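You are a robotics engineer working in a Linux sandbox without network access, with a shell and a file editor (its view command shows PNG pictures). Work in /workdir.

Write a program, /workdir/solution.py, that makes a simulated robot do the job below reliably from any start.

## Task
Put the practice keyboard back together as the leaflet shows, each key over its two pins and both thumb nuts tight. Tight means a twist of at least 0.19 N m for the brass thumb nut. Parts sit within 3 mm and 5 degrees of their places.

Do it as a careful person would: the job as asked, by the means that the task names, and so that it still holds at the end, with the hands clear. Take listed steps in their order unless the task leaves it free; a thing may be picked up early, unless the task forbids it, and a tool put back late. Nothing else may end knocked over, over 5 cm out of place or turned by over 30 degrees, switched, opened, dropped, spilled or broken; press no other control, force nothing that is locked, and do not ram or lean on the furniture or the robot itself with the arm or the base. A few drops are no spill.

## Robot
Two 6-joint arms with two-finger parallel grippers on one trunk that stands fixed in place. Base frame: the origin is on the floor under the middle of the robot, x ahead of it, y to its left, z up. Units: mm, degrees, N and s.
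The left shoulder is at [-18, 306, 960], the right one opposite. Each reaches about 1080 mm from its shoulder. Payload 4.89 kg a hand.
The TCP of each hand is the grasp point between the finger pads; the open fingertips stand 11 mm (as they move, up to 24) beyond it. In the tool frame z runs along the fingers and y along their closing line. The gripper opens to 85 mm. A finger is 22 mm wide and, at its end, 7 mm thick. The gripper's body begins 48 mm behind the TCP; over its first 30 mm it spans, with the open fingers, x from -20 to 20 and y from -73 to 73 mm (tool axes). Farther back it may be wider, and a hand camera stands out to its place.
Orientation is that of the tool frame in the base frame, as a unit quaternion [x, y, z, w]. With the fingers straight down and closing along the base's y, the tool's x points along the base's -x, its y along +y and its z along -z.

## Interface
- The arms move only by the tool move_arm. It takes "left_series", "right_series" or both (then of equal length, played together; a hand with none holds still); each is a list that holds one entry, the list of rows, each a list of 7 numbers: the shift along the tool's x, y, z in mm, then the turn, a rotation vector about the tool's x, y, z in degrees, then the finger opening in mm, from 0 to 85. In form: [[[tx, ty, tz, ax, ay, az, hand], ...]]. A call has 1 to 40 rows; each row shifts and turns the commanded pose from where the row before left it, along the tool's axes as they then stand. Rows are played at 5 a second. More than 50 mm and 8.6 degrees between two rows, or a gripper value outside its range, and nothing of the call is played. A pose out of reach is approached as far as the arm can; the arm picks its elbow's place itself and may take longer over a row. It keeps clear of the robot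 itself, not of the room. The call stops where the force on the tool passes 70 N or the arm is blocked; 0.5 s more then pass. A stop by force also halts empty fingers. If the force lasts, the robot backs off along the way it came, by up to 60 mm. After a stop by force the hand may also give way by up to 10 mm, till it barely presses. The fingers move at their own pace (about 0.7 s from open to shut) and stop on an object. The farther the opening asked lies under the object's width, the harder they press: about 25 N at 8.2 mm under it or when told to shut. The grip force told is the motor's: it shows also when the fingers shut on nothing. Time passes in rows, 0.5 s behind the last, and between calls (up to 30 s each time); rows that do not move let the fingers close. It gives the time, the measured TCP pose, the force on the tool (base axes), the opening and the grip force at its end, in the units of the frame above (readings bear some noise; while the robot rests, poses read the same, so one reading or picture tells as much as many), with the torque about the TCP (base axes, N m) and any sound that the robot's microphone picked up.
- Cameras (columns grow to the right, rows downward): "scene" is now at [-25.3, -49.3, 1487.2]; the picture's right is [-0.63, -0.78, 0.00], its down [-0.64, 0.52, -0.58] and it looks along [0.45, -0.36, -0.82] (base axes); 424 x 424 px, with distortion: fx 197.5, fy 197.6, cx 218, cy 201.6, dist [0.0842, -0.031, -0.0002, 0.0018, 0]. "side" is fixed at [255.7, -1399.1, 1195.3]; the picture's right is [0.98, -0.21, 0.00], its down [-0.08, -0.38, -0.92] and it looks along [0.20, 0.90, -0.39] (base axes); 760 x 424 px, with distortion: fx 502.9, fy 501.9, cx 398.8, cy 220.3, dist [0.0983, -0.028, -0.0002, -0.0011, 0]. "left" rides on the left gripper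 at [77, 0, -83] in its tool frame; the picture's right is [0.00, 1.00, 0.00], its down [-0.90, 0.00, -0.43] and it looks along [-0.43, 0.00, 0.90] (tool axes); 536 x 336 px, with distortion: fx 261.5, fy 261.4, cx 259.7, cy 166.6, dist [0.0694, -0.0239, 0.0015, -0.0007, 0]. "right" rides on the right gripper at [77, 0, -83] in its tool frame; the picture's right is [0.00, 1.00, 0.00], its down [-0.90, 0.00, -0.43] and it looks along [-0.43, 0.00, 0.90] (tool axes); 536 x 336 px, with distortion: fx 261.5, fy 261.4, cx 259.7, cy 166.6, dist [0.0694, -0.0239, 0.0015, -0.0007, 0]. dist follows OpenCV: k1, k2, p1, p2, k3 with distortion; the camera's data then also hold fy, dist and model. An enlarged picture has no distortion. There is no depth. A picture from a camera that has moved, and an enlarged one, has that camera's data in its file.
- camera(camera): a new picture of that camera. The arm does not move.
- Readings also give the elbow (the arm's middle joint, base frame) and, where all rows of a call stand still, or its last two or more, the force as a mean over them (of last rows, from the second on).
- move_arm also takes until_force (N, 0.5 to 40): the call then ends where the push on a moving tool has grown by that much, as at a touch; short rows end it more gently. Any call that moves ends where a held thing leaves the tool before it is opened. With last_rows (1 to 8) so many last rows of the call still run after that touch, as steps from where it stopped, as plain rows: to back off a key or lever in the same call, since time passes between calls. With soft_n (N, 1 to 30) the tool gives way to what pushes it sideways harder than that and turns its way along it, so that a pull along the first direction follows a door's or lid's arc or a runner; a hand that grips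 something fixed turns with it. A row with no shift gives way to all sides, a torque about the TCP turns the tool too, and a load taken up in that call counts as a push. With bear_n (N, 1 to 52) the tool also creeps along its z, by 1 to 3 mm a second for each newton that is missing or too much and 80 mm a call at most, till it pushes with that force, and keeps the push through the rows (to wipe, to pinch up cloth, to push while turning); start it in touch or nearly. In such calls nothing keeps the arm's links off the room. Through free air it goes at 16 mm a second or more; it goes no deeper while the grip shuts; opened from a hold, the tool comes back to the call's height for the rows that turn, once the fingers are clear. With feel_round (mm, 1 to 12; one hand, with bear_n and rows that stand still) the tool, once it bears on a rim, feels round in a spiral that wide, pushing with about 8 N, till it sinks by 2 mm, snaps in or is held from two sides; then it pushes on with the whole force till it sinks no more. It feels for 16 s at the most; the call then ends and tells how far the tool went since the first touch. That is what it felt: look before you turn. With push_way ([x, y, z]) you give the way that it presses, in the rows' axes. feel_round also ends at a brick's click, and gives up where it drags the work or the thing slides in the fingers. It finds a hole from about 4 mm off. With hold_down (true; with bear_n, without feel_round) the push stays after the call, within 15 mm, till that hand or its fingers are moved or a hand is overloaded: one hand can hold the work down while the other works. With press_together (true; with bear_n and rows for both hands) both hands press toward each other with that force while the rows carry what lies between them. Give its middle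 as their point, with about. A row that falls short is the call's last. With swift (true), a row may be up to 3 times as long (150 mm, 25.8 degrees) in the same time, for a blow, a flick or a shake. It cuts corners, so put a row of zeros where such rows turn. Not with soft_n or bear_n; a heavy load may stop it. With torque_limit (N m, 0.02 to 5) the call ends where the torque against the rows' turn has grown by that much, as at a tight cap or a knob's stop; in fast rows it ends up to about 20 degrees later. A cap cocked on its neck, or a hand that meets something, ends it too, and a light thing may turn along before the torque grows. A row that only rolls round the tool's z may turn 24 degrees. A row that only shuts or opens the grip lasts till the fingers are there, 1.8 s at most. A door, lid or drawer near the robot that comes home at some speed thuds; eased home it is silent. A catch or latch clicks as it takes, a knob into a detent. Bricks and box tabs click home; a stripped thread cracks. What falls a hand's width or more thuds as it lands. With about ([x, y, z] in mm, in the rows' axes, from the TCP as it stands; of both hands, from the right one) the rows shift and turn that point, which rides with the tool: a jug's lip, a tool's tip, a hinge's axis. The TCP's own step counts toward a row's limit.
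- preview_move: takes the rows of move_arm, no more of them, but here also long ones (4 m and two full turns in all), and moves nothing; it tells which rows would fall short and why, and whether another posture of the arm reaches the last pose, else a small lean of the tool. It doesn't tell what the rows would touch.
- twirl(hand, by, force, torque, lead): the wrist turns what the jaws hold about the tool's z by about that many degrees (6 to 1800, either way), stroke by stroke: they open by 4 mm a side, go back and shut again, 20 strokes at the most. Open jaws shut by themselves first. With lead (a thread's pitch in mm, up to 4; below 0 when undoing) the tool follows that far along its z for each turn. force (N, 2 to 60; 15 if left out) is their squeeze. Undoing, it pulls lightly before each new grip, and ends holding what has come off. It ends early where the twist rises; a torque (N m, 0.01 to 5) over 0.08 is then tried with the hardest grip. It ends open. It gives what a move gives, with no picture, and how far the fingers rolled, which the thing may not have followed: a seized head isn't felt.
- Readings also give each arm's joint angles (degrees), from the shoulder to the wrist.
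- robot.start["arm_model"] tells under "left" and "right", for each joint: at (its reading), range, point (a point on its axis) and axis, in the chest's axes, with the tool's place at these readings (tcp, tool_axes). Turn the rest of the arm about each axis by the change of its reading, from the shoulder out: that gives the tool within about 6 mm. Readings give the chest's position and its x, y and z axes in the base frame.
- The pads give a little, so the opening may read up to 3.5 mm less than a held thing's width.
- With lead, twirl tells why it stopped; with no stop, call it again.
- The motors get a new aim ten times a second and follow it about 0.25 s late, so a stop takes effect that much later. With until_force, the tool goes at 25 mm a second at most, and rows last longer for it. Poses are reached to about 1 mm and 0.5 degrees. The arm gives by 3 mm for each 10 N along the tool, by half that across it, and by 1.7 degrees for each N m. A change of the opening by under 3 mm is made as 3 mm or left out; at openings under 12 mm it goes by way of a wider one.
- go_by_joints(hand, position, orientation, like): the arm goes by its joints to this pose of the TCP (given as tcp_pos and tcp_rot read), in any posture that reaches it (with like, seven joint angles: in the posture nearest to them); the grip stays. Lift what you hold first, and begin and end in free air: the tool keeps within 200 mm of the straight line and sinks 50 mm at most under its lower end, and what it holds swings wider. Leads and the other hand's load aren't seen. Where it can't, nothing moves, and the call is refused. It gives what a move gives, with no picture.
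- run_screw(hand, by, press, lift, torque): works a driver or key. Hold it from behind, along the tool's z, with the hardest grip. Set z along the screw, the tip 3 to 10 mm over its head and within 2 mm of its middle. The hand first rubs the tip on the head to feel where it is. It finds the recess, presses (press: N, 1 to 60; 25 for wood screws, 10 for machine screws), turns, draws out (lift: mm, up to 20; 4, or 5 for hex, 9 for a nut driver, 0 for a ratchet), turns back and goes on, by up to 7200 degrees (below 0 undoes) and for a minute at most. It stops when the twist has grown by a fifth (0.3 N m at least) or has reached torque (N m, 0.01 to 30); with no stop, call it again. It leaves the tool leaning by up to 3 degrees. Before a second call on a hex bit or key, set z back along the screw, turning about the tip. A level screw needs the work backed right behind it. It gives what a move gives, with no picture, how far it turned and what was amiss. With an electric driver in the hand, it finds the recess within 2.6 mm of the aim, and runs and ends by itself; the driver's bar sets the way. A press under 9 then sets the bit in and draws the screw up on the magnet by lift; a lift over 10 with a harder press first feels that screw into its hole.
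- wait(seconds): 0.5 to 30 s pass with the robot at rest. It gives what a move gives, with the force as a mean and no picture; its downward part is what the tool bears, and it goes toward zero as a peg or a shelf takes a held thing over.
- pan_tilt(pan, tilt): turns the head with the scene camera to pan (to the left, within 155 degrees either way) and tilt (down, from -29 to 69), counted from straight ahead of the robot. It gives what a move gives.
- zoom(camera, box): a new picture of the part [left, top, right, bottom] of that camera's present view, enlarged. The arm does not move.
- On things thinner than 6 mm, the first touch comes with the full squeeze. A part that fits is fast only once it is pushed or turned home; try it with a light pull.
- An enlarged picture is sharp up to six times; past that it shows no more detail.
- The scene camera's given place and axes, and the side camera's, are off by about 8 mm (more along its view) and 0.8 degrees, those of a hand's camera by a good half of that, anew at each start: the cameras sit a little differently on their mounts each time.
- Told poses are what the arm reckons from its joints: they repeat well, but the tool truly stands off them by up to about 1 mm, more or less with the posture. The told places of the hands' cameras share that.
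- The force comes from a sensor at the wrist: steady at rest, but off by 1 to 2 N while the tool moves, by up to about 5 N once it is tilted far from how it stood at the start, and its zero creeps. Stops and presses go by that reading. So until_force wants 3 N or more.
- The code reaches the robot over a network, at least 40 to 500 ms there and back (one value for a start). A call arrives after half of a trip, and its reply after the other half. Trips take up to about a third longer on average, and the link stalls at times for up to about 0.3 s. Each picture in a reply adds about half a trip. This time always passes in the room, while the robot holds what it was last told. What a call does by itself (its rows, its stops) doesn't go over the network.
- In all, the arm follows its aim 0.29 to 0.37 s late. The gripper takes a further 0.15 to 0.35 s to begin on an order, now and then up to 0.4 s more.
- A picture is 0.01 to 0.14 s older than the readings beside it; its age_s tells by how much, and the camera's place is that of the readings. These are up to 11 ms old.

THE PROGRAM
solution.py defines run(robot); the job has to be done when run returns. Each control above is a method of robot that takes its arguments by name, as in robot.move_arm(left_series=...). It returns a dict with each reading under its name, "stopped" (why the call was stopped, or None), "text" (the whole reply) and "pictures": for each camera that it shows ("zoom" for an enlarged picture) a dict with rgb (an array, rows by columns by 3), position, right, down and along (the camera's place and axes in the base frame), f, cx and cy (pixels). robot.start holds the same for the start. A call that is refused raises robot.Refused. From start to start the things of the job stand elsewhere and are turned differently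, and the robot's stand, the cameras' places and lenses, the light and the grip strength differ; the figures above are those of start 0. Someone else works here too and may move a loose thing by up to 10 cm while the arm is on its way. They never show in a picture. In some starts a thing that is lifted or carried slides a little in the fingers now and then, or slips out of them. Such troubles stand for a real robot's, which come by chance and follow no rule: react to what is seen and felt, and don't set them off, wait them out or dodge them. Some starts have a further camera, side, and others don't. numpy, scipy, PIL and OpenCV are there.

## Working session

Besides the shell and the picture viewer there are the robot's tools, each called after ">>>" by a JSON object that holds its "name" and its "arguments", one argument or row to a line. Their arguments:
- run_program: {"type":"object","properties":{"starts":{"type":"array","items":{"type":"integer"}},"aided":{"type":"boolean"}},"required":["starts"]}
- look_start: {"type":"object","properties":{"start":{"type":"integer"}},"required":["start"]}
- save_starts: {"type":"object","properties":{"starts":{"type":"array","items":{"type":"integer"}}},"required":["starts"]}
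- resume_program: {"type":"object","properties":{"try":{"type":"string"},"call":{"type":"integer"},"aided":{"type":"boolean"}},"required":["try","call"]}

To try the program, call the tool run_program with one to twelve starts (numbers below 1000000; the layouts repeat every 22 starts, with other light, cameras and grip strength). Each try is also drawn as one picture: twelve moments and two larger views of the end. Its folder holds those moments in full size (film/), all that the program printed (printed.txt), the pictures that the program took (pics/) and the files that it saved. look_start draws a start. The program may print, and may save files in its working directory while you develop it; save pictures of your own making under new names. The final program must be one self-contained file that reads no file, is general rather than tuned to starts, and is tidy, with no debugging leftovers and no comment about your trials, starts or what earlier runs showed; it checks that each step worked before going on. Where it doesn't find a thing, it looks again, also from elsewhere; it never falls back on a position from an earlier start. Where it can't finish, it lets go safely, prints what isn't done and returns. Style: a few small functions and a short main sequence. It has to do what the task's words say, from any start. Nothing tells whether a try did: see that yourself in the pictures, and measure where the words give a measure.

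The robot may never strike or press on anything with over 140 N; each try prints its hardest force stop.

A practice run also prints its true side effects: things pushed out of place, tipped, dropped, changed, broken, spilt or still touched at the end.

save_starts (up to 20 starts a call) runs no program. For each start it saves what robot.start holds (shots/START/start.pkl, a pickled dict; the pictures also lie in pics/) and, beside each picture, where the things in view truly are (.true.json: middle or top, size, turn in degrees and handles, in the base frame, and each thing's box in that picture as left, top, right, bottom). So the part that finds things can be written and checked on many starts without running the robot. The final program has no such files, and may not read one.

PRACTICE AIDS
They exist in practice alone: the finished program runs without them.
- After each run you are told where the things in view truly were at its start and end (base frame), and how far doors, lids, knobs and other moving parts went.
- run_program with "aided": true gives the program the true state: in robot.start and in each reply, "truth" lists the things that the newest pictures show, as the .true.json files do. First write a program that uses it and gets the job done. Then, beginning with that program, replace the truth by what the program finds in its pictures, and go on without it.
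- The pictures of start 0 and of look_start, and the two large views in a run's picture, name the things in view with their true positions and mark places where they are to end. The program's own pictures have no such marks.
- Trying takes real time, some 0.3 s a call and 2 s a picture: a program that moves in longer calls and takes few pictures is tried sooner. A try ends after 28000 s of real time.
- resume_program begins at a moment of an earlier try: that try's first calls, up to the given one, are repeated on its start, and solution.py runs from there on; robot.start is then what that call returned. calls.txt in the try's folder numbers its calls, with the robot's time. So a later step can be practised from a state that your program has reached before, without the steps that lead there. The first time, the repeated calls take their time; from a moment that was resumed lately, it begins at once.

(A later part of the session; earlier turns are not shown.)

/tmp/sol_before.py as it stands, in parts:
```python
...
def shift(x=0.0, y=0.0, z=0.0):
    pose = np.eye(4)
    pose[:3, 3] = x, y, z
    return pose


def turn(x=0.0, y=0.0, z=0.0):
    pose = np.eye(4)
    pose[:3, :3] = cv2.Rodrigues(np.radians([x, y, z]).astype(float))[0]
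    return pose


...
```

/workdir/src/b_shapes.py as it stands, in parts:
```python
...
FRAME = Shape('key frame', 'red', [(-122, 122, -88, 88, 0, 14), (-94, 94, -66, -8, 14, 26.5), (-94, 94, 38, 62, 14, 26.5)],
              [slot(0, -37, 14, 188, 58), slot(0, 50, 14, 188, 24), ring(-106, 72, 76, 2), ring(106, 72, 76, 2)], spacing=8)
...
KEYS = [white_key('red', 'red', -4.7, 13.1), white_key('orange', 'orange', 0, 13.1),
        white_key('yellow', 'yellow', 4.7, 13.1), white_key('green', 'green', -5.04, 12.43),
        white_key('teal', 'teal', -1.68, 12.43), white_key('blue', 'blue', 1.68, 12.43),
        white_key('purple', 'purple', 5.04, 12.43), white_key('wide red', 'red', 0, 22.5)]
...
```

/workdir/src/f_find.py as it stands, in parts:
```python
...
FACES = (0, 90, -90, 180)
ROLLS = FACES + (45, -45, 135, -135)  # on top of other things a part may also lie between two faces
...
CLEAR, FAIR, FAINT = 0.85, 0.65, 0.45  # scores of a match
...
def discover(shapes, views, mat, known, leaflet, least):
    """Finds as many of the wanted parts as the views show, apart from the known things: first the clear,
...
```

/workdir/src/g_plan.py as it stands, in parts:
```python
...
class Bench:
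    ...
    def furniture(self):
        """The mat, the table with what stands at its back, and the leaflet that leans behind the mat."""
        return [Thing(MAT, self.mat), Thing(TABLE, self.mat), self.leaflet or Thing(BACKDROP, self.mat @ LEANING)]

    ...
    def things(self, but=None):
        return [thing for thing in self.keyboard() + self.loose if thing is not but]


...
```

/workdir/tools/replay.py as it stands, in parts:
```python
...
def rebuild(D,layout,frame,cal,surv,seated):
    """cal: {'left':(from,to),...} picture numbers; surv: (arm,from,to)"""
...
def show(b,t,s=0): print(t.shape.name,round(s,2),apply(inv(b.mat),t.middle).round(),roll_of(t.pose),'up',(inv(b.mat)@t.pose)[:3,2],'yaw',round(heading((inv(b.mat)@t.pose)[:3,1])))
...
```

View /workdir/view/sheet.png

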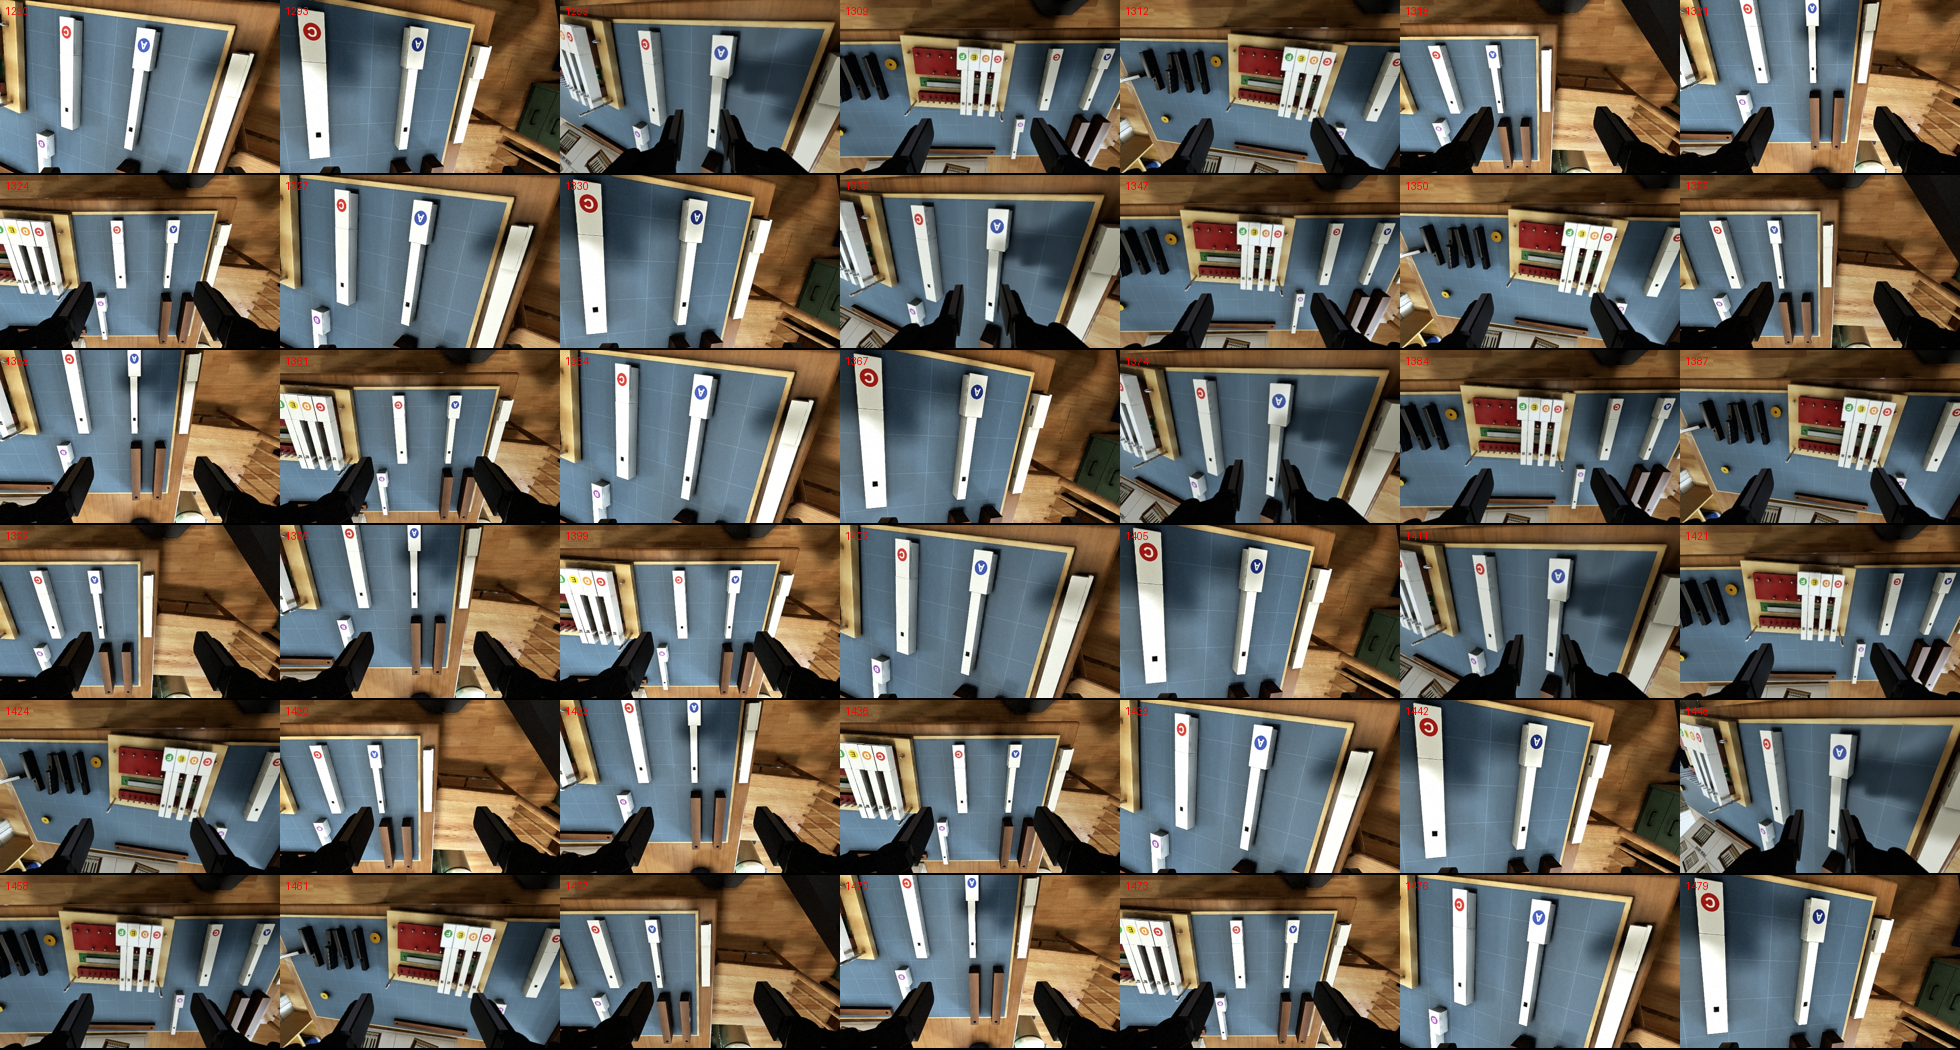

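```bash
cd /workdir/tools && cat >> replay.py <<'E'
def b185(): return rebuild('/workdir/keep046/185',9,shift(680,-147,762)@turn(z=-50),{'left':(61,78),'right':(85,102)},('right',23,51),0)
E
cat > t87.py <<'E'
from replay import *
import lib
b,V=b185();b.built=FRAME
views=V('right',23,26,30,33,37,40,44,47,51)+V('left',57)
for rolls in (ROLLS,FACES):
    lib.ROLLS=rolls;print(rolls)
    for t in discover(KEYS,views,b.mat,b.things(),b.furniture()[2],FAINT): show(b,t,t.score)
E
time python t87.py
```

```text
left 6 6
right 6 6
0.8070427731708748 0.8988643185496705
(0, 90, -90, 180, 45, -45, 135, -135)
red dot key 1.12 [-292.  -94.   10.] 0 up [ 0.01 -0.    1.  ] yaw 90
orange dot key 1.12 [-236.   95.   11.] 0 up [ 0.02 -0.    1.  ] yaw 90
purple dot key 1.11 [-180.   95.   11.] 0 up [ 0.01 -0.    1.  ] yaw 90
blue dot key 1.11 [-348.  -94.   10.] 0 up [ 0.01 -0.    1.  ] yaw 90
wide red dot key 1.1 [-236.  -94.   10.] 0 up [ 0.01 -0.    1.  ] yaw 90
yellow dot key 1.09 [-404.  -94.   10.] 0 up [0.02 0.   1.  ] yaw 90
green dot key 1.06 [-180.  -94.   10.] 0 up [-0.01 -0.    1.  ] yaw 90
teal dot key 0.57 [-457.  -85.    1.] 90 up [-1.   -0.02  0.03] yaw 91
(0, 90, -90, 180)
red dot key 1.12 [-292.  -94.   10.] 0 up [ 0.01 -0.    1.  ] yaw 90
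orange dot key 1.12 [-236.   95.   11.] 0 up [ 0.02 -0.    1.  ] yaw 90
purple dot key 1.11 [-180.   95.   11.] 0 up [ 0.01 -0.    1.  ] yaw 90
blue dot key 1.11 [-348.  -94.   10.] 0 up [ 0.01 -0.    1.  ] yaw 90
wide red dot key 1.1 [-236.  -94.   10.] 0 up [ 0.01 -0.    1.  ] yaw 90
yellow dot key 1.09 [-404.  -94.   10.] 0 up [0.02 0.   1.  ] yaw 90
green dot key 1.06 [-180.  -94.   10.] 0 up [-0.01 -0.    1.  ] yaw 90
teal dot key 0.57 [-457.  -85.    1.] 90 up [-1.   -0.02  0.03] yaw 91
real	1m6.833s
user	1m54.843s
sys	0m1.233s
```

```bash
cd /workdir && cmp solution.py bak/solution_046.py && echo same && wc solution.py
```

```text
same
 1551 10405 78517 solution.py
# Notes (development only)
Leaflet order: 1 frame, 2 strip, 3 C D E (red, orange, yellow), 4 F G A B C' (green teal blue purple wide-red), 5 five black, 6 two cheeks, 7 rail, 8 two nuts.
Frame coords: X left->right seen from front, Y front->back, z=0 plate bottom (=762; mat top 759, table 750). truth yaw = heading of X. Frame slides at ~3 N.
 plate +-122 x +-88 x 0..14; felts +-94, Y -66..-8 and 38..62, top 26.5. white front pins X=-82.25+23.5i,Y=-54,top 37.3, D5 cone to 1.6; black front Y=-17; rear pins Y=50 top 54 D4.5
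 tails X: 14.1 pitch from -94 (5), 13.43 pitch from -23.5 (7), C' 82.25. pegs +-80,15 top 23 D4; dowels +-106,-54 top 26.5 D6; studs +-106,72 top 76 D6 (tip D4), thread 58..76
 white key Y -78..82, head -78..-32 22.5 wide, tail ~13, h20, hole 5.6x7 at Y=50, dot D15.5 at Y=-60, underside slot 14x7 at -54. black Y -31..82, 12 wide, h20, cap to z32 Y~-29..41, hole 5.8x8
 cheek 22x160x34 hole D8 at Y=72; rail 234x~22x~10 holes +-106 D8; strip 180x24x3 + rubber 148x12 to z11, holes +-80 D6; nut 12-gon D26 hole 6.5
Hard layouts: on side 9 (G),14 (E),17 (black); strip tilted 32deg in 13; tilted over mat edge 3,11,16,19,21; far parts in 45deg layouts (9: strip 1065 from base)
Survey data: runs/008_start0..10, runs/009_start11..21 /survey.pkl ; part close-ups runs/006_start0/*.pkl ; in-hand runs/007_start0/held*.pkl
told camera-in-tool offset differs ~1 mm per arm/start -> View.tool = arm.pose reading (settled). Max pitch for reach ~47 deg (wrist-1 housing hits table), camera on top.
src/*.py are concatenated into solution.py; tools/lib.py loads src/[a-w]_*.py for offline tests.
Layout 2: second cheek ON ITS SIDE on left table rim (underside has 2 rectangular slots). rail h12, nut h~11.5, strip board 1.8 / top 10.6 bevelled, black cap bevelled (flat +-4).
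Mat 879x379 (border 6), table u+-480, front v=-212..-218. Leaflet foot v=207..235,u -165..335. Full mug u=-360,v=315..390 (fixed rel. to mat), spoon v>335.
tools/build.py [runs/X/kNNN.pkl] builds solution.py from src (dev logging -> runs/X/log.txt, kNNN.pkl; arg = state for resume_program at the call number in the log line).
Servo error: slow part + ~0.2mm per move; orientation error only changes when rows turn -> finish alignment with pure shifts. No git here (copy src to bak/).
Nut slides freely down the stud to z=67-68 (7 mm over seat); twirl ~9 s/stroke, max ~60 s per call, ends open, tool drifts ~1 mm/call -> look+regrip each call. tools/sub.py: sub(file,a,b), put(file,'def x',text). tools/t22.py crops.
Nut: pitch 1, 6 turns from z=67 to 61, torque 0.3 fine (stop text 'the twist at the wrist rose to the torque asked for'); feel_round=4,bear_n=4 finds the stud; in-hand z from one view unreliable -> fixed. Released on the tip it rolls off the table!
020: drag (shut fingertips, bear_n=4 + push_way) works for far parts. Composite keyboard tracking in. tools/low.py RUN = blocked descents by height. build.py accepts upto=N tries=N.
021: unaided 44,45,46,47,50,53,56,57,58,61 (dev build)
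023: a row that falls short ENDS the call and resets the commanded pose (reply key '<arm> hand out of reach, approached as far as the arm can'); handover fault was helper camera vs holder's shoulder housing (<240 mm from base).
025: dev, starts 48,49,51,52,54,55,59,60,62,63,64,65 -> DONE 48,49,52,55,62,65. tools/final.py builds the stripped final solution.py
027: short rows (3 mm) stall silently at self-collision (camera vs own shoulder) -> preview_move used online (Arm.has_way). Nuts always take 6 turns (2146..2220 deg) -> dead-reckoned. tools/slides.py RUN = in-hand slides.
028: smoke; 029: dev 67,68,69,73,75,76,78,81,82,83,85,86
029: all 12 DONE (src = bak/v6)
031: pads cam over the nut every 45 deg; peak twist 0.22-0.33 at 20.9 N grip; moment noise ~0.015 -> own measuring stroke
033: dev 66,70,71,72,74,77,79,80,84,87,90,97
033: 11/12 DONE, 74 failed (rail not found) (src = bak/v7)
leaflet now fitted (422 wide, shifts per layout); grip force 21..42 N. 034: dev 96,118,100,104,101,109 (src = bak/v8)
034: 6/6 DONE
```

```bash
cd /workdir && ls src && wc -l src/*.py && cat tools/t87.py && cat tools/replay.py | tail -60
```

```text
a_core.py
b_shapes.py
c_arm.py
d_mat.py
e_fit.py
f_find.py
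g_plan.py
h_look.py
i_act.py
x_dev.py
y_main.py
   96 src/a_core.py
  142 src/b_shapes.py
  195 src/c_arm.py
   30 src/d_mat.py
  119 src/e_fit.py
  160 src/f_find.py
  261 src/g_plan.py
  253 src/h_look.py
  301 src/i_act.py
   52 src/x_dev.py
   24 src/y_main.py
 1633 total
from replay import *
import lib
b,V=b185();b.built=FRAME
views=V('right',23,26,30,33,37,40,44,47,51)+V('left',57)
for rolls in (ROLLS,FACES):
    lib.ROLLS=rolls;print(rolls)
    for t in discover(KEYS,views,b.mat,b.things(),b.furniture()[2],FAINT): show(b,t,t.score)
from lib import *
import json,re
num=lambda f:int(re.findall(r'\d+',os.path.basename(f))[0])
class A: pass
def load(f,mount):
    d=json.load(open(f[:-4]+'.json'));d['rgb']=np.array(Image.open(f).convert('RGB'))
    v=View(d);a=A();a.mount=mount;a.pose=v.told@inv(CAMERA);a.width=85;return View(d,a)
def files(folder): return sorted(glob.glob(folder+'/*zoom.png'),key=num)
def rebuild(D,layout,frame,cal,surv,seated):
    """cal: {'left':(from,to),...} picture numbers; surv: (arm,from,to)"""
    if os.path.exists(D+'/st.pkl'): M,frame,mat,leaf=pickle.load(open(D+'/st.pkl','rb'))
    else:
        fs=files(D+'/pics');M={'left':np.eye(4),'right':np.eye(4)}
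        for n,(a,c) in cal.items():
            vs=[load(f,M[n]) for f in fs if a<=num(f)<=c]
            frame,k=solve_mount(M[n],solve_mount(M[n],frame,vs)[0],vs);print(n,k,len(vs))
        vs=[load(f,M[surv[0]]) for f in fs if surv[1]<=num(f)<=surv[2]];m0=survey(layout)['matfit']
        s,mat=best(fit(Thing(MAT, m0 @ shift(u, v)), vs, (12, 12, 0.5, 0.05, 0.05, 1), searches=4) for u in range(-25, 26, 25) for v in (0, -25, 25))
        mat=shift(*mat.pose[:3, 3]) @ turn(z=heading(mat.pose[:3, 0]));s2,leaf=spot_leaflet(vs,mat);leaf=leaf.pose;print(s,s2)
        pickle.dump((M,frame,mat,leaf),open(D+'/st.pkl','wb'))
    b=Bench(Fake(survey(layout)['start']));b.mat=mat;b.frame=frame;b.leaflet=Thing(LEAFLET,leaf)
    for a in b.arms:a.calibrated=a.name in cal;a.mount=M[a.name]
    for s in STEPS[:seated]: b.update_keyboard(Thing(s[0],s[1]))
    return b,lambda arm,*ns:[load(f'{D}/pics/{n:03d}_zoom.png',M[arm]) for n in ns]
K='/workdir/keep040/'
def b159(): return rebuild(K+'159',5,shift(601,-105,762)@turn(z=25),{'left':(61,78),'right':(85,103)},('right',23,47),3)
def b160(): return rebuild(K+'160',6,shift(483,-600,762)@turn(z=-90),{'right':(53,71)},('right',18,49),15)
F13=shift(689,-119,762)@turn(z=-134)
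def b167(): return rebuild(K+'167',13,F13,{'left':(60,77),'right':(84,101)},('right',22,43),14)
def b145(): return rebuild(K+'145',13,F13,{'left':(59,76),'right':(82,99)},('right',22,42),18)
def show(b,t,s=0): print(t.shape.name,round(s,2),apply(inv(b.mat),t.middle).round(),roll_of(t.pose),'up',(inv(b.mat)@t.pose)[:3,2],'yaw',round(heading((inv(b.mat)@t.pose)[:3,1])))
def b177(): return rebuild('/workdir/keep043/177',1,shift(677,-75,762)@turn(z=54),{'left':(62,79),'right':(86,103)},('right',23,44),12)
def b168(): return rebuild('/workdir/keep043/168',14,shift(662,-11,762)@turn(z=35),{'left':(59,76),'right':(83,100)},('right',22,42),19)
def b185(): return rebuild('/workdir/keep046/185',9,shift(680,-147,762)@turn(z=-50),{'left':(61,78),'right':(85,102)},('right',23,51),0)
```

```bash
cd /workdir && cat src/h_look.py src/f_find.py
```

```text
# ---------------------------------------------------------------- looking round

def rise(arm, **options):
    """Straight up, till the hand and what it holds are over everything on the mat."""
    if arm.raised(arm.aim)[2, 3] > arm.aim[2, 3] + 1:
        arm.go(arm.raised(arm.aim), **options)


def cruise(arm, goal, opening=None):
    """Takes the hand to a pose, or as far down toward it as is clear of everything on the mat."""
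    rise(arm)
    arm.go(*arm.way_to(goal), opening=opening, rest=2)
    off = to_six(inv(arm.aim) @ arm.pose)
    if norm(off[:3]) > 3:
        arm.aim = shift(*(arm.pose - arm.aim)[:3, 3]) @ arm.aim @ turn(*off[3:] / 2)


def park(arm):
    home = shift(330, arm.side * 640, 1100) @ turn(z=arm.side * 30) @ DOWN
    if norm((arm.aim - home)[:3, 3]) > 20:
        arm.go(at_height(arm.aim, max(arm.aim[2, 3], 1000)))
        cruise(arm, home)


def travel(bench, arm, goal, opening=None):
    park(bench.other(arm))
    cruise(arm, goal, opening)


def view_from(bench, arm, target, far, yaw, tilt=(0, 0, 0), aside=0.0, points=None):
    """Looks at the target from a pose as near to the wanted one as the arm and the room allow."""
    inward = np.cross(unit((target - arm.base) * (1, 1, 0)), UP)
    sight = shift(*-apply(CAMERA, (aside, -0.18 * far, far)))
    for lean, spin in cheapest_first((abs(lean) + abs(spin) / 5, lean, spin)
                                     for lean in range(-30, 50, 10) for spin in range(-175, 180, 25)):
        pose = shift(*target) @ turn(*inward * lean) @ turn(*tilt) @ turn(z=yaw + spin) @ DOWN @ sight
        if has_room(arm, pose, WIDE_OPEN, bench.furniture(), 40) and arm.has_way(pose):
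            with suppress(OutOfReach):
                travel(bench, arm, pose, None if arm.held else WIDE_OPEN)
                return [arm.look(points)]
    return []


def arm_for(bench, point, arms):
    """The arm nearest to a point, with a preference for the one nearest to the mat."""
    main = min(arms, key=lambda arm: norm(bench.mat[:3, 3] - arm.base))
    return min(arms, key=lambda arm: norm(point - arm.base) - 200 * (arm is main))


def arm_at_frame(bench):
    return min(bench.seeing(), key=lambda arm: norm((arm.pose - bench.frame)[:3, 3]) - 1000 * bool(arm.held))


def wide_views(bench, spots, arms, far=330):
    """Whole pictures of spots on the mat, first with one arm and then with the other."""
    spots = apply(bench.mat, [(u, v, 0) for u, v in spots])
    return [view for arm in arms for spot in spots if arm_for(bench, spot, arms) is arm
            for view in view_from(bench, arm, spot, far, heading(bench.mat[:3, 1]))]


def survey(bench, arms):
    """Pictures of the whole mat and its surroundings, each time from other places."""
    columns = next(bench.survey_columns)
    spots = [(u, v) for k, u in enumerate(np.linspace(420, -420, columns)) for v in (-130, 130)[::1 - 2 * (k % 2)]]
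    return wide_views(bench, spots, arms, far=430 - 20 * columns)


def close_views(bench, arm, thing, base, lean=0):
    """Enlarged pictures of a thing from its two sides, with as much as fits in of the base that it lies on."""
    around = np.vstack([part.corners + offset for part in (thing, base) for offset in corners([(-15, 15, -15, 15, 0, 0)])])
    target, along = (2 * thing.middle + base.middle) / 3, unit(thing.pose[:3, 1] * (1, 1, 0))
    return [view for tilt in np.outer((-24, 24), along) + np.cross(UP, along) * lean
            for view in view_from(bench, arm, target, 270, heading(target - arm.base), tilt, points=around)]


def calibrate(bench, arm):
    """Learns how the hand's camera sits on its mount, from six views of the key frame."""
    frame = Thing(FRAME, bench.frame)
    yaw, views = heading(frame.middle - arm.base), []
    for far in (290, 340):
        for spin, pitch, roll, aside in ((-75, 0, 0, 0), (0, -25, 0, -110), (0, 22, 0, 0),
                                         (0, 0, -20, 110), (0, 0, 20, -110), (75, 0, 0, 0)):
            tilt = apply(turn(z=yaw), (roll, pitch, 0))
            views += view_from(bench, arm, frame.middle, far, yaw + spin, tilt, aside, frame.corners)
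        pose, agreeing = solve_mount(arm.mount, solve_mount(arm.mount, bench.frame, views)[0], views)
        LOG('calibrate', arm.name, len(views), agreeing, to_six(arm.mount), to_six(pose))
        if agreeing >= max(5, 0.7 * len(views)):
            bench.frame, arm.calibrated = pose, True
            return


def take_stock(bench, views, least=FAINT):
    """Forgets the loose parts that the views should show and don't, and searches them for missing ones."""
    for thing in list(bench.loose):
        near = [view for view in nearest_views(views, thing.middle) if view.shows(thing.corners).all()]
        if near and fit(thing, near, (1, 1, 1, 0.3, 0.3, 0.3), bench.things(but=thing), searches=0)[0] < 0.4:
            LOG('gone', thing.shape.name)
            bench.loose.remove(thing)
    LOG('sought', len(bench.missing()))
    bench.loose += discover(bench.missing(), views, bench.mat, bench.things(), bench.furniture()[2], least)
    LOG('stock', len(bench.loose) + len(bench.seated), keep=views)


def search_near(bench, point):
    """Takes stock round a point, leaving faint matches out. Gives the pictures."""
    u, v, _ = apply(inv(bench.mat), point)
    views = wide_views(bench, [(u - 80, v - 40), (u, v + 40), (u + 80, v - 40)], bench.seeing(), far=300)
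    take_stock(bench, views, FAIR)
    return views


def looked_at(view):
    """A level pose where a camera's axis meets the table, with its y away from the robot."""
    eye, gaze = view.pose[:3, 3], view.pose[:3, 2]
    point = eye + gaze * (MAT_HEIGHT - eye[2]) / gaze[2]
    return shift(*point) @ turn(z=heading(point) - 90)


def look_over(bench):
    """Finds the mat, the key frame, the leaflet and the parts, and calibrates the cameras of the arms that are near."""
    overview = [View(bench.robot.start['pictures']['scene'])]
    bench.mat = looked_at(overview[0])
    for far in (540, 600, 480):
        overview += wide_views(bench, [(330, 0), (0, 60), (-330, 0)], bench.arms, far)
        bench.mat = spot_mat(overview, looked_at(overview[0]))
        views = survey(bench, bench.arms)
        overview += views
        for arm in bench.arms[::-1]:
            frame = spot_frame(views, bench.mat)[1]
            if frame and any(view.mount is arm.mount for view in views):
                bench.frame = bench.frame if bench.seeing() else frame.pose
                calibrate(bench, arm)
        views = [view for view in views if any(view.mount is arm.mount for arm in bench.seeing())]
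        support, mat = best(fit(Thing(MAT, bench.mat @ shift(u, v)), views, (12, 12, 0.5, 0.05, 0.05, 1), searches=4)
                            for u in range(-75, 76, 25) for v in (0, -25, 25))
        LOG('mat', round(support, 2), mat and to_six(inv(bench.mat) @ mat.pose))
        if support > 0.5:
            bench.mat = shift(*mat.pose[:3, 3]) @ turn(z=heading(mat.pose[:3, 0]))
            support, leaflet = spot_leaflet(views, bench.mat)
            LOG('leaflet', round(support, 2), to_six(inv(bench.mat) @ leaflet.pose))
            bench.leaflet = leaflet if support > 0.5 else None
            return take_stock(bench, views)
    raise Trouble('the mat with the key frame was not found')


def choose(bench, shape):
    """Of the loose parts of a shape: one that lies on the key frame, or else the easiest to take."""
    def ease(part):
        room = [part.gap(other) for other in bench.things(but=part)]
        return room[0] < 20 and part.middle[2] > bench.frame[2, 3] + 18 or room[0] < 0, part.pose[2, 2] * 50 + min(25, *room)
    return max((part for part in bench.loose if part.shape is shape), key=ease, default=None)


def inspect(bench, thing):
    """A close look at a loose part. Gives a score and what is really there, which may be another white key."""
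    views = close_views(bench, arm_for(bench, thing.middle, bench.seeing()), thing, thing)
    others, patch = bench.things(but=thing), shift(*thing.middle) @ turn(z=heading(thing.pose[:3, 1]) - 90)
    nudges = [patch @ shift(x) @ turn(z=yaw) @ inv(patch) for x in (0, -9, 9) for yaw in (0, -5, 5, -10, 10)]
    scored = [rated(Thing(thing.shape, nudge @ thing.pose), views, (3, 3, 3, 2, 4, 2), others) for nudge in nudges]
    shapes = KEYS[len(bench.seated) - 1:] if thing.shape in KEYS else [thing.shape]
    scored += readings(patch, shapes, ROLLS, views, bench.mat, others)
    scored = [(score, seen) for score, seen in scored if not any(map(seen.overlaps, others))]
    score, seen = best(scored + [(0, thing)])  # DEV
    LOG('close', round(score, 2), seen.shape.name, to_six(inv(thing.pose) @ seen.pose), 'at', apply(inv(bench.mat), seen.middle).round(), roll_of(seen.pose), keep=views, things=[seen])
    return best(scored)


def locate(bench, shape):
    """Finds a loose part of that shape. Where one is missing, it is sought nearby and then everywhere."""
    last_seen = bench.frame[:3, 3]
    for _ in range(4):
        if shape in bench.missing():
            views = search_near(bench, last_seen)
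            if shape in bench.missing():
                take_stock(bench, views + survey(bench, bench.seeing()))
        thing = choose(bench, shape)
        if not thing:
            break
        (score, seen), last_seen = inspect(bench, thing), thing.middle
        bench.loose.remove(thing)
        if score > 0.55:
            bench.loose = [Thing(shape, part.pose) if part.shape is seen.shape else part for part in bench.loose] + [seen]
            if seen.shape is shape:
                return seen
    raise Trouble(f'the {shape.name} was not found')


def see_frame(bench, views, hiding=()):
    """Follows the key frame, which slides easily, by its own edges and those of the parts on it."""
    others = bench.things()[1:] + list(hiding)

    def fit_at(x):
        return fit(Thing(bench.built, bench.frame @ shift(x)), views, (3, 3, 0.7, 0.15, 0.15, 1), others)

    support, seen = fit_at(0)
    LOG('   frame', round(support, 2), to_six(inv(bench.frame) @ seen.pose))
    if support < 0.47 or support < 0.62 and any(fit_at(x)[0] > support + 0.05 for x in (-24, -14, 14, 24)):
        raise Trouble('the keyboard is not where it was')
    bench.frame = seen.pose


def seek_frame(bench):
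    """Finds the key frame again, from far enough to see all of it even if it has been moved."""
    level = shift(*bench.frame[:2, 3], bench.mat[2, 3] + 3) @ turn(z=heading(bench.frame[:3, 0]))
    (u, v, _), arm = apply(inv(bench.mat), level[:3, 3]), arm_at_frame(bench)
    views, scored = wide_views(bench, [(u - 50, v - 30), (u + 50, v - 30)], [arm]), []
    hiding = [Thing(arm.held.shape, view.tool @ arm.held.pose) for view in views if arm.held]
    near, far = range(-12, 13, 12), range(-108, 109, 18)
    for steps, yaws, enough in ((near, (0,), 0.57), (far, (0,), 0.52), (far, (-12, 12, -24, 24), 0.42)):
        scored += [fit(Thing(bench.built, level @ shift(x, y) @ turn(z=yaw)), views, (8, 8, 1, 0.15, 0.15, 4), hiding, 2)
                   for x in steps for y in steps for yaw in yaws]
        support, seen = best(scored)
        LOG('seek', round(support, 2), to_six(inv(bench.frame) @ seen.pose), keep=views)
        if support > enough:
            bench.frame = seen.pose
            return


def overhang(thing, view):
    """From 0 to 1: how much the colour just inside a white key's near end differs from that a little farther in."""
    if thing.shape.colour != 'white':
        return 0.0
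    ends = [(box[:2].mean(), y, box[5]) for box in thing.shape.boxes for y in box[2:4]
            if abs(y - thing.shape.middle[1]) == thing.shape.size[1] / 2]
    end = np.array(min(ends, key=lambda point: norm(apply(thing.pose, point) - view.pose[:3, 3])))
    pair = apply(thing.pose, end - np.sign(end[1]) * np.array([(0, 1, 0), (0, 5, 0)]))
    outer, inner = view.colours(view.project(pair)) + 30
    return np.interp(abs(np.log(outer / inner)).max(), (0.1, 0.3), (0, 1))


def see_held(arm, view):
    """Finds how the part lies in the fingers, where it may have slid or swung."""
    gripped, tips = Thing(arm.held.shape, arm.pose @ arm.held.pose), arm.pose @ shift(z=tip_reach(arm.width) - 4)

    def doubt(seen):
        risen = (apply(seen.pose @ inv(gripped.pose), tips[:3, 3]) - tips[:3, 3])[2]
        moved = abs(seen.corners - gripped.corners).max()
        return 0.15 * overhang(seen, view) + 0.04 * np.log1p(moved) + 0.05 * max(0.0, risen - 1)

    scored = [fit(gripped, [view], (0.7, 0.3, 0.1, 0.2, 0.3, 0.5))]
    swings, slack = (0, -4, 4, -9, 9, -15, 15), (0.7, 3, 1.5, 2, 0.3, 0.5)
    if gripped.shape is NUT:  # too small for one picture to tell its height and tilt
        swings, slack = (0,), (0.7, 3, 0.05, 0.1, 0.1, 0.1)
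    for swing, slide in itertools.product(swings, (0, -8, 8, -16, 16)):
        guess = Thing(gripped.shape, tips @ turn(y=swing) @ inv(tips) @ gripped.pose @ shift(y=slide))
        scored.append(fit(guess, [view], slack))
    score, thing = best((support - doubt(seen), seen) for support, seen in scored)
    LOG('   held', round(score, 2), round(scored[0][0], 2), to_six(inv(gripped.pose) @ thing.pose), keep=[view], things=[thing])
    if score < 0.3:
        raise Trouble(f'the {thing.shape.name} does not show clearly in the fingers')
    return thing


# ---------------------------------------------------------------- finding things

HUES = {'red': 0, 'orange': 32, 'yellow': 56, 'green': 130, 'teal': 180, 'blue': 228, 'purple': 290}
FACES = (0, 90, -90, 180)
ROLLS = FACES + (45, -45, 135, -135)  # on top of other things a part may also lie between two faces
ANY_ROLL = range(-180, 180)
LIFTS = (0, 22, 48, 68)  # a part may lie on the mat, on another part, on the keys or on the rail
CLEAR, FAIR, FAINT = 0.85, 0.65, 0.45  # scores of a match


def has_colour(rgb, colour):
    """Tells the kit's colours in a picture that is balanced on the mat."""
    red, yellow = (np.log((rgb[..., k] + 5) / (rgb[..., k + 1] + 5)) for k in (0, 1))
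    light = rgb.max(-1)
    return {'white': (light > 130) & (abs(red) < 0.11) & (abs(yellow) < 0.2),
            'black': (light < 60) & (abs(red) < 0.2) & (yellow > -0.12) | (light < 25),
            'brown': (red > 0.22) & (red < 1.0) & (red > yellow - 0.03),
            'green': (red < -0.3) & (yellow > 0.15),
            'brass': (yellow > 0.7) & (yellow > 3 * red) & (light > 50),
            'red': (red > 0.7) & (yellow < 0.35)}[colour]


def colour_votes(views, grid, colour):
    """For each point of the grid, the share of the views in which it has that colour."""
    votes, count = np.zeros((2, *grid.shape[:2]), np.float32)
    for view in views:
        shown = view.shows(grid.reshape(-1, 3)).reshape(votes.shape)
        rgb = view.colours(view.project(grid))
        lit = rgb[shown & (rgb.min(2) > 40) & (rgb.max(2) < 220)]
        if len(lit) > 1000:
            mat = lit[blueness(lit) > min(0.01, np.percentile(blueness(lit), 90) - 0.05)]
            balanced = rgb / np.percentile(mat, 60, axis=0) * (100, 125, 150)
            balanced[rgb.min(2) > 215] = 255
            votes += shown & has_colour(balanced, colour)
            count += shown
    return votes / np.maximum(count, 1)


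def patches(votes, grid, width, length, apart=0.7):
    """Level poses of the rectangles of that size that the votes fill best."""
    step = norm(grid[0, 1] - grid[0, 0])
    x, y = np.meshgrid(*[np.arange(-int(length * 0.65 / step) - 4, int(length * 0.65 / step) + 5) * step] * 2)
    yaws, scores = np.arange(0, 180, 4.0), []
    for c, s in zip(np.cos(np.radians(yaws)), np.sin(np.radians(yaws))):
        out = np.maximum(abs(c * x + s * y) - width / 2, abs(c * y - s * x) - length / 2)
        inside, rim = out < 0, (out > 2) & (out < 10)
        scores.append(cv2.filter2D(votes, -1, inside / inside.sum() - 0.7 * rim / rim.sum()))
    fill, yaws = np.max(scores, 0), yaws[np.argmax(scores, 0)] + heading(grid[0, 1] - grid[0, 0])
    while fill.max() > 0.12:
        at = np.unravel_index(fill.argmax(), fill.shape)
        pose = shift(*grid[at]) @ turn(z=yaws[at])
        yield pose
        fill[(abs(apply(inv(pose), grid)[..., :2]) < (width / 2 + 5, length * apart)).all(2)] = 0


def marks_match(thing, views, others):
    """From about -1 to 1: whether the holes and dots that should be in sight are there, and not the far side's."""
    total, count = 0.0, 0.5
    for view, (point, beside, face, colour) in itertools.product(views, thing.shape.marks):
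        pair = np.array([point, beside], float)
        facing = unit(apply(inv(thing.pose), view.pose[:3, 3]) - point)[2] * face
        if facing > 0.25 and in_sight(thing, pair, view, others).all():
            spot, plain = view.colours(view.project(apply(thing.pose, pair))) + 10
            r, g, b = spot / plain
            tint = np.array([r - (g + b) / 2, 0.866 * (g - b)])
            if colour in HUES:
                off = (heading(tint) - HUES[colour] + 180) % 360 - 180
                match = 2 * np.exp(-(off / 22) ** 2) * min(1.0, norm(tint) / 0.1) - 1
            else:
                match = np.clip((0.8 - g) * 5, -1, 1) * min(1.0, plain.max() / 80)
            if colour == 'no hole':
                total -= max(0.0, match) * facing
            else:
                total, count = total + match * facing, count + facing
    return total / count


def nearest_views(views, point):
    return sorted((view for view in views if view.shows(point[None])), key=lambda v: norm(v.pose[:3, 3] - point))[:4]


def rated(guess, views, slack, others):
    """A fit with a score by its edges and marks, of about 1 for a clear match."""
    support, thing = fit(guess, views, slack, others, searches=2)
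    return support + 0.3 * marks_match(thing, views, others) - 0.04 * (thing.pose[2, 2] < 0.5), thing


def perch(patch, length, others):
    """How far a long part on that patch of ground is lifted and tilted by the things under it."""
    points = np.array([(0, y, z) for y in np.linspace(-0.4, 0.4, 41) * length for z in range(0, 80, 2)])
    solid = np.min([other.distance(apply(patch, points)) for other in others], 0) < 0
    _, y, z = points[solid | (points[:, 2] == 0)].T
    return min((((z - np.tan(np.radians(tilt)) * y).max(), tilt) for tilt in sorted(range(-42, 43, 3), key=abs)),
               key=lambda rest: rest[0])


def readings(patch, shapes, rolls, views, mat, others):
    """Each of the shapes fitted to a patch in each way that it may lie: on the pins' tips or between them,
    or, with a lower score, on something that it hides."""
    found, views = [], nearest_views(views, patch[:3, 3])
    afloat = patch[2, 3] - mat[2, 3] - shapes[0].size[2] / 2
    beyond = (abs(apply(inv(mat), patch[:3, 3])[:2]) - MAT.size[:2] / 2).max()
    patch = at_height(patch, mat[2, 3] - np.interp(beyond, (-5, 15), (0, MAT.size[2] - 2)))
    rests = {perch(patch, shapes[0].size[1], [other for other in others if other.shape is not but]) for but in (None, PINS)}
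    unseen = {(afloat, 0)} if afloat > max(rests)[0] + 12 else set()
    for shape, roll, yaw, (lift, tilt) in itertools.product(shapes, rolls, (0, 180), rests | unseen):
        slack = np.array([7, 9, 7, 7, 10, 3] if lift else
                         [7, 9, 4, 3, 10, 2.5] if beyond > -20 else [6, 8, 1.5, 0.5, 1.5, 2.5])
        if not (yaw and shape in (STRIP, RAIL, NUT) or abs(roll) > 90 and shape in (RAIL, NUT) or roll % 90 and not lift):
            middle = patch @ shift(z=lift + shape.size[0 if roll % 180 else 2] / 2) @ turn(x=tilt)
            guess = Thing(shape, middle @ turn(z=yaw) @ turn(y=roll) @ shift(*-shape.middle))
            score, thing = rated(guess, views, slack[[2, 1, 0, 5, 4, 3]] if roll % 180 else slack, others)
            found.append((score - 0.2 * ((lift, tilt) in unseen), thing))
    return found


def discover(shapes, views, mat, known, leaflet, least):
    """Finds as many of the wanted parts as the views show, apart from the known things: first the clear,
    upright ones, then those that lie otherwise or on top of something, and last faint ones, down to the least score."""
    found = []
    for colour, length in sorted({(shape.colour, shape.size[1]) for shape in shapes}, reverse=True):
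        alike = [shape for shape in shapes if (shape.colour, shape.size[1]) == (colour, length)]
        width, _, height = alike[0].size
        grids = {lift: ground_grid(mat @ shift(0, 65, lift + height / 2 - 2), 500, 280, 2.5) for lift in LIFTS}
        votes_at = functools.cache(lambda lift: colour_votes(views, grids[lift], colour))
        scored = {lift: [] for lift in LIFTS}
        for lift, rolls, enough, apart in ((0, ROLLS[:1], CLEAR, 0.7), (0, ROLLS, FAIR, 0.7), (0, ROLLS, FAIR, 0.25),
                                           *((lift, ROLLS, FAIR, 0.5) for lift in LIFTS[1:]),
                                           *((lift, ROLLS, FAINT, 0.5 if lift else 0.25) for lift in LIFTS)):
            if not alike or enough < least:
                continue
            grid, votes = grids[lift], votes_at(lift)
            for thing in known + found:
                votes[votes > 0] *= thing.distance(grid[votes > 0]) > 4
            spots = (spot for spot in patches(votes, grid, width, length, apart) if leaflet.distance(spot[None, :3, 3]) > 12)
            scored[lift] += [pair for patch in itertools.islice(spots, len(alike) + 3)
                             for pair in readings(patch, list(dict.fromkeys(alike)), rolls, views, mat, known + found)]
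            for score, thing in sorted(scored[lift], key=lambda pair: -pair[0]):
                thing.score = score
                if score > enough and thing.shape in alike and not any(map(thing.overlaps, known + found + [leaflet])):
                    found.append(thing)
                    alike.remove(thing.shape)
    return found


def spot_leaflet(views, mat):
    """Finds the leaflet, which leans behind the mat, by its foot and its sides."""
    return best(fit(Thing(LEAFLET, mat @ shift(u, v) @ LEANING), views, (9, 9, 4, 1, 1, 2), searches=3)
                for u in range(-160, 161, 20) for v in (0, 20))


def spot_frame(views, mat):
    """Finds the key frame by the wider of its red felts."""
    grid = ground_grid(mat @ shift(z=29), 500, 260, 2.5)
    spots = itertools.islice(patches(colour_votes(views, grid, 'red'), grid, 58, 188), 1)
    return best(fit(Thing(FRAME, at_height(patch, mat[2, 3] + 3) @ turn(z=yaw) @ shift(y=37)),
                    nearest_views(views, patch[:3, 3]), (8, 8, 6, 1, 1, 2), searches=2)
                for patch in spots for yaw in (90, -90))
```

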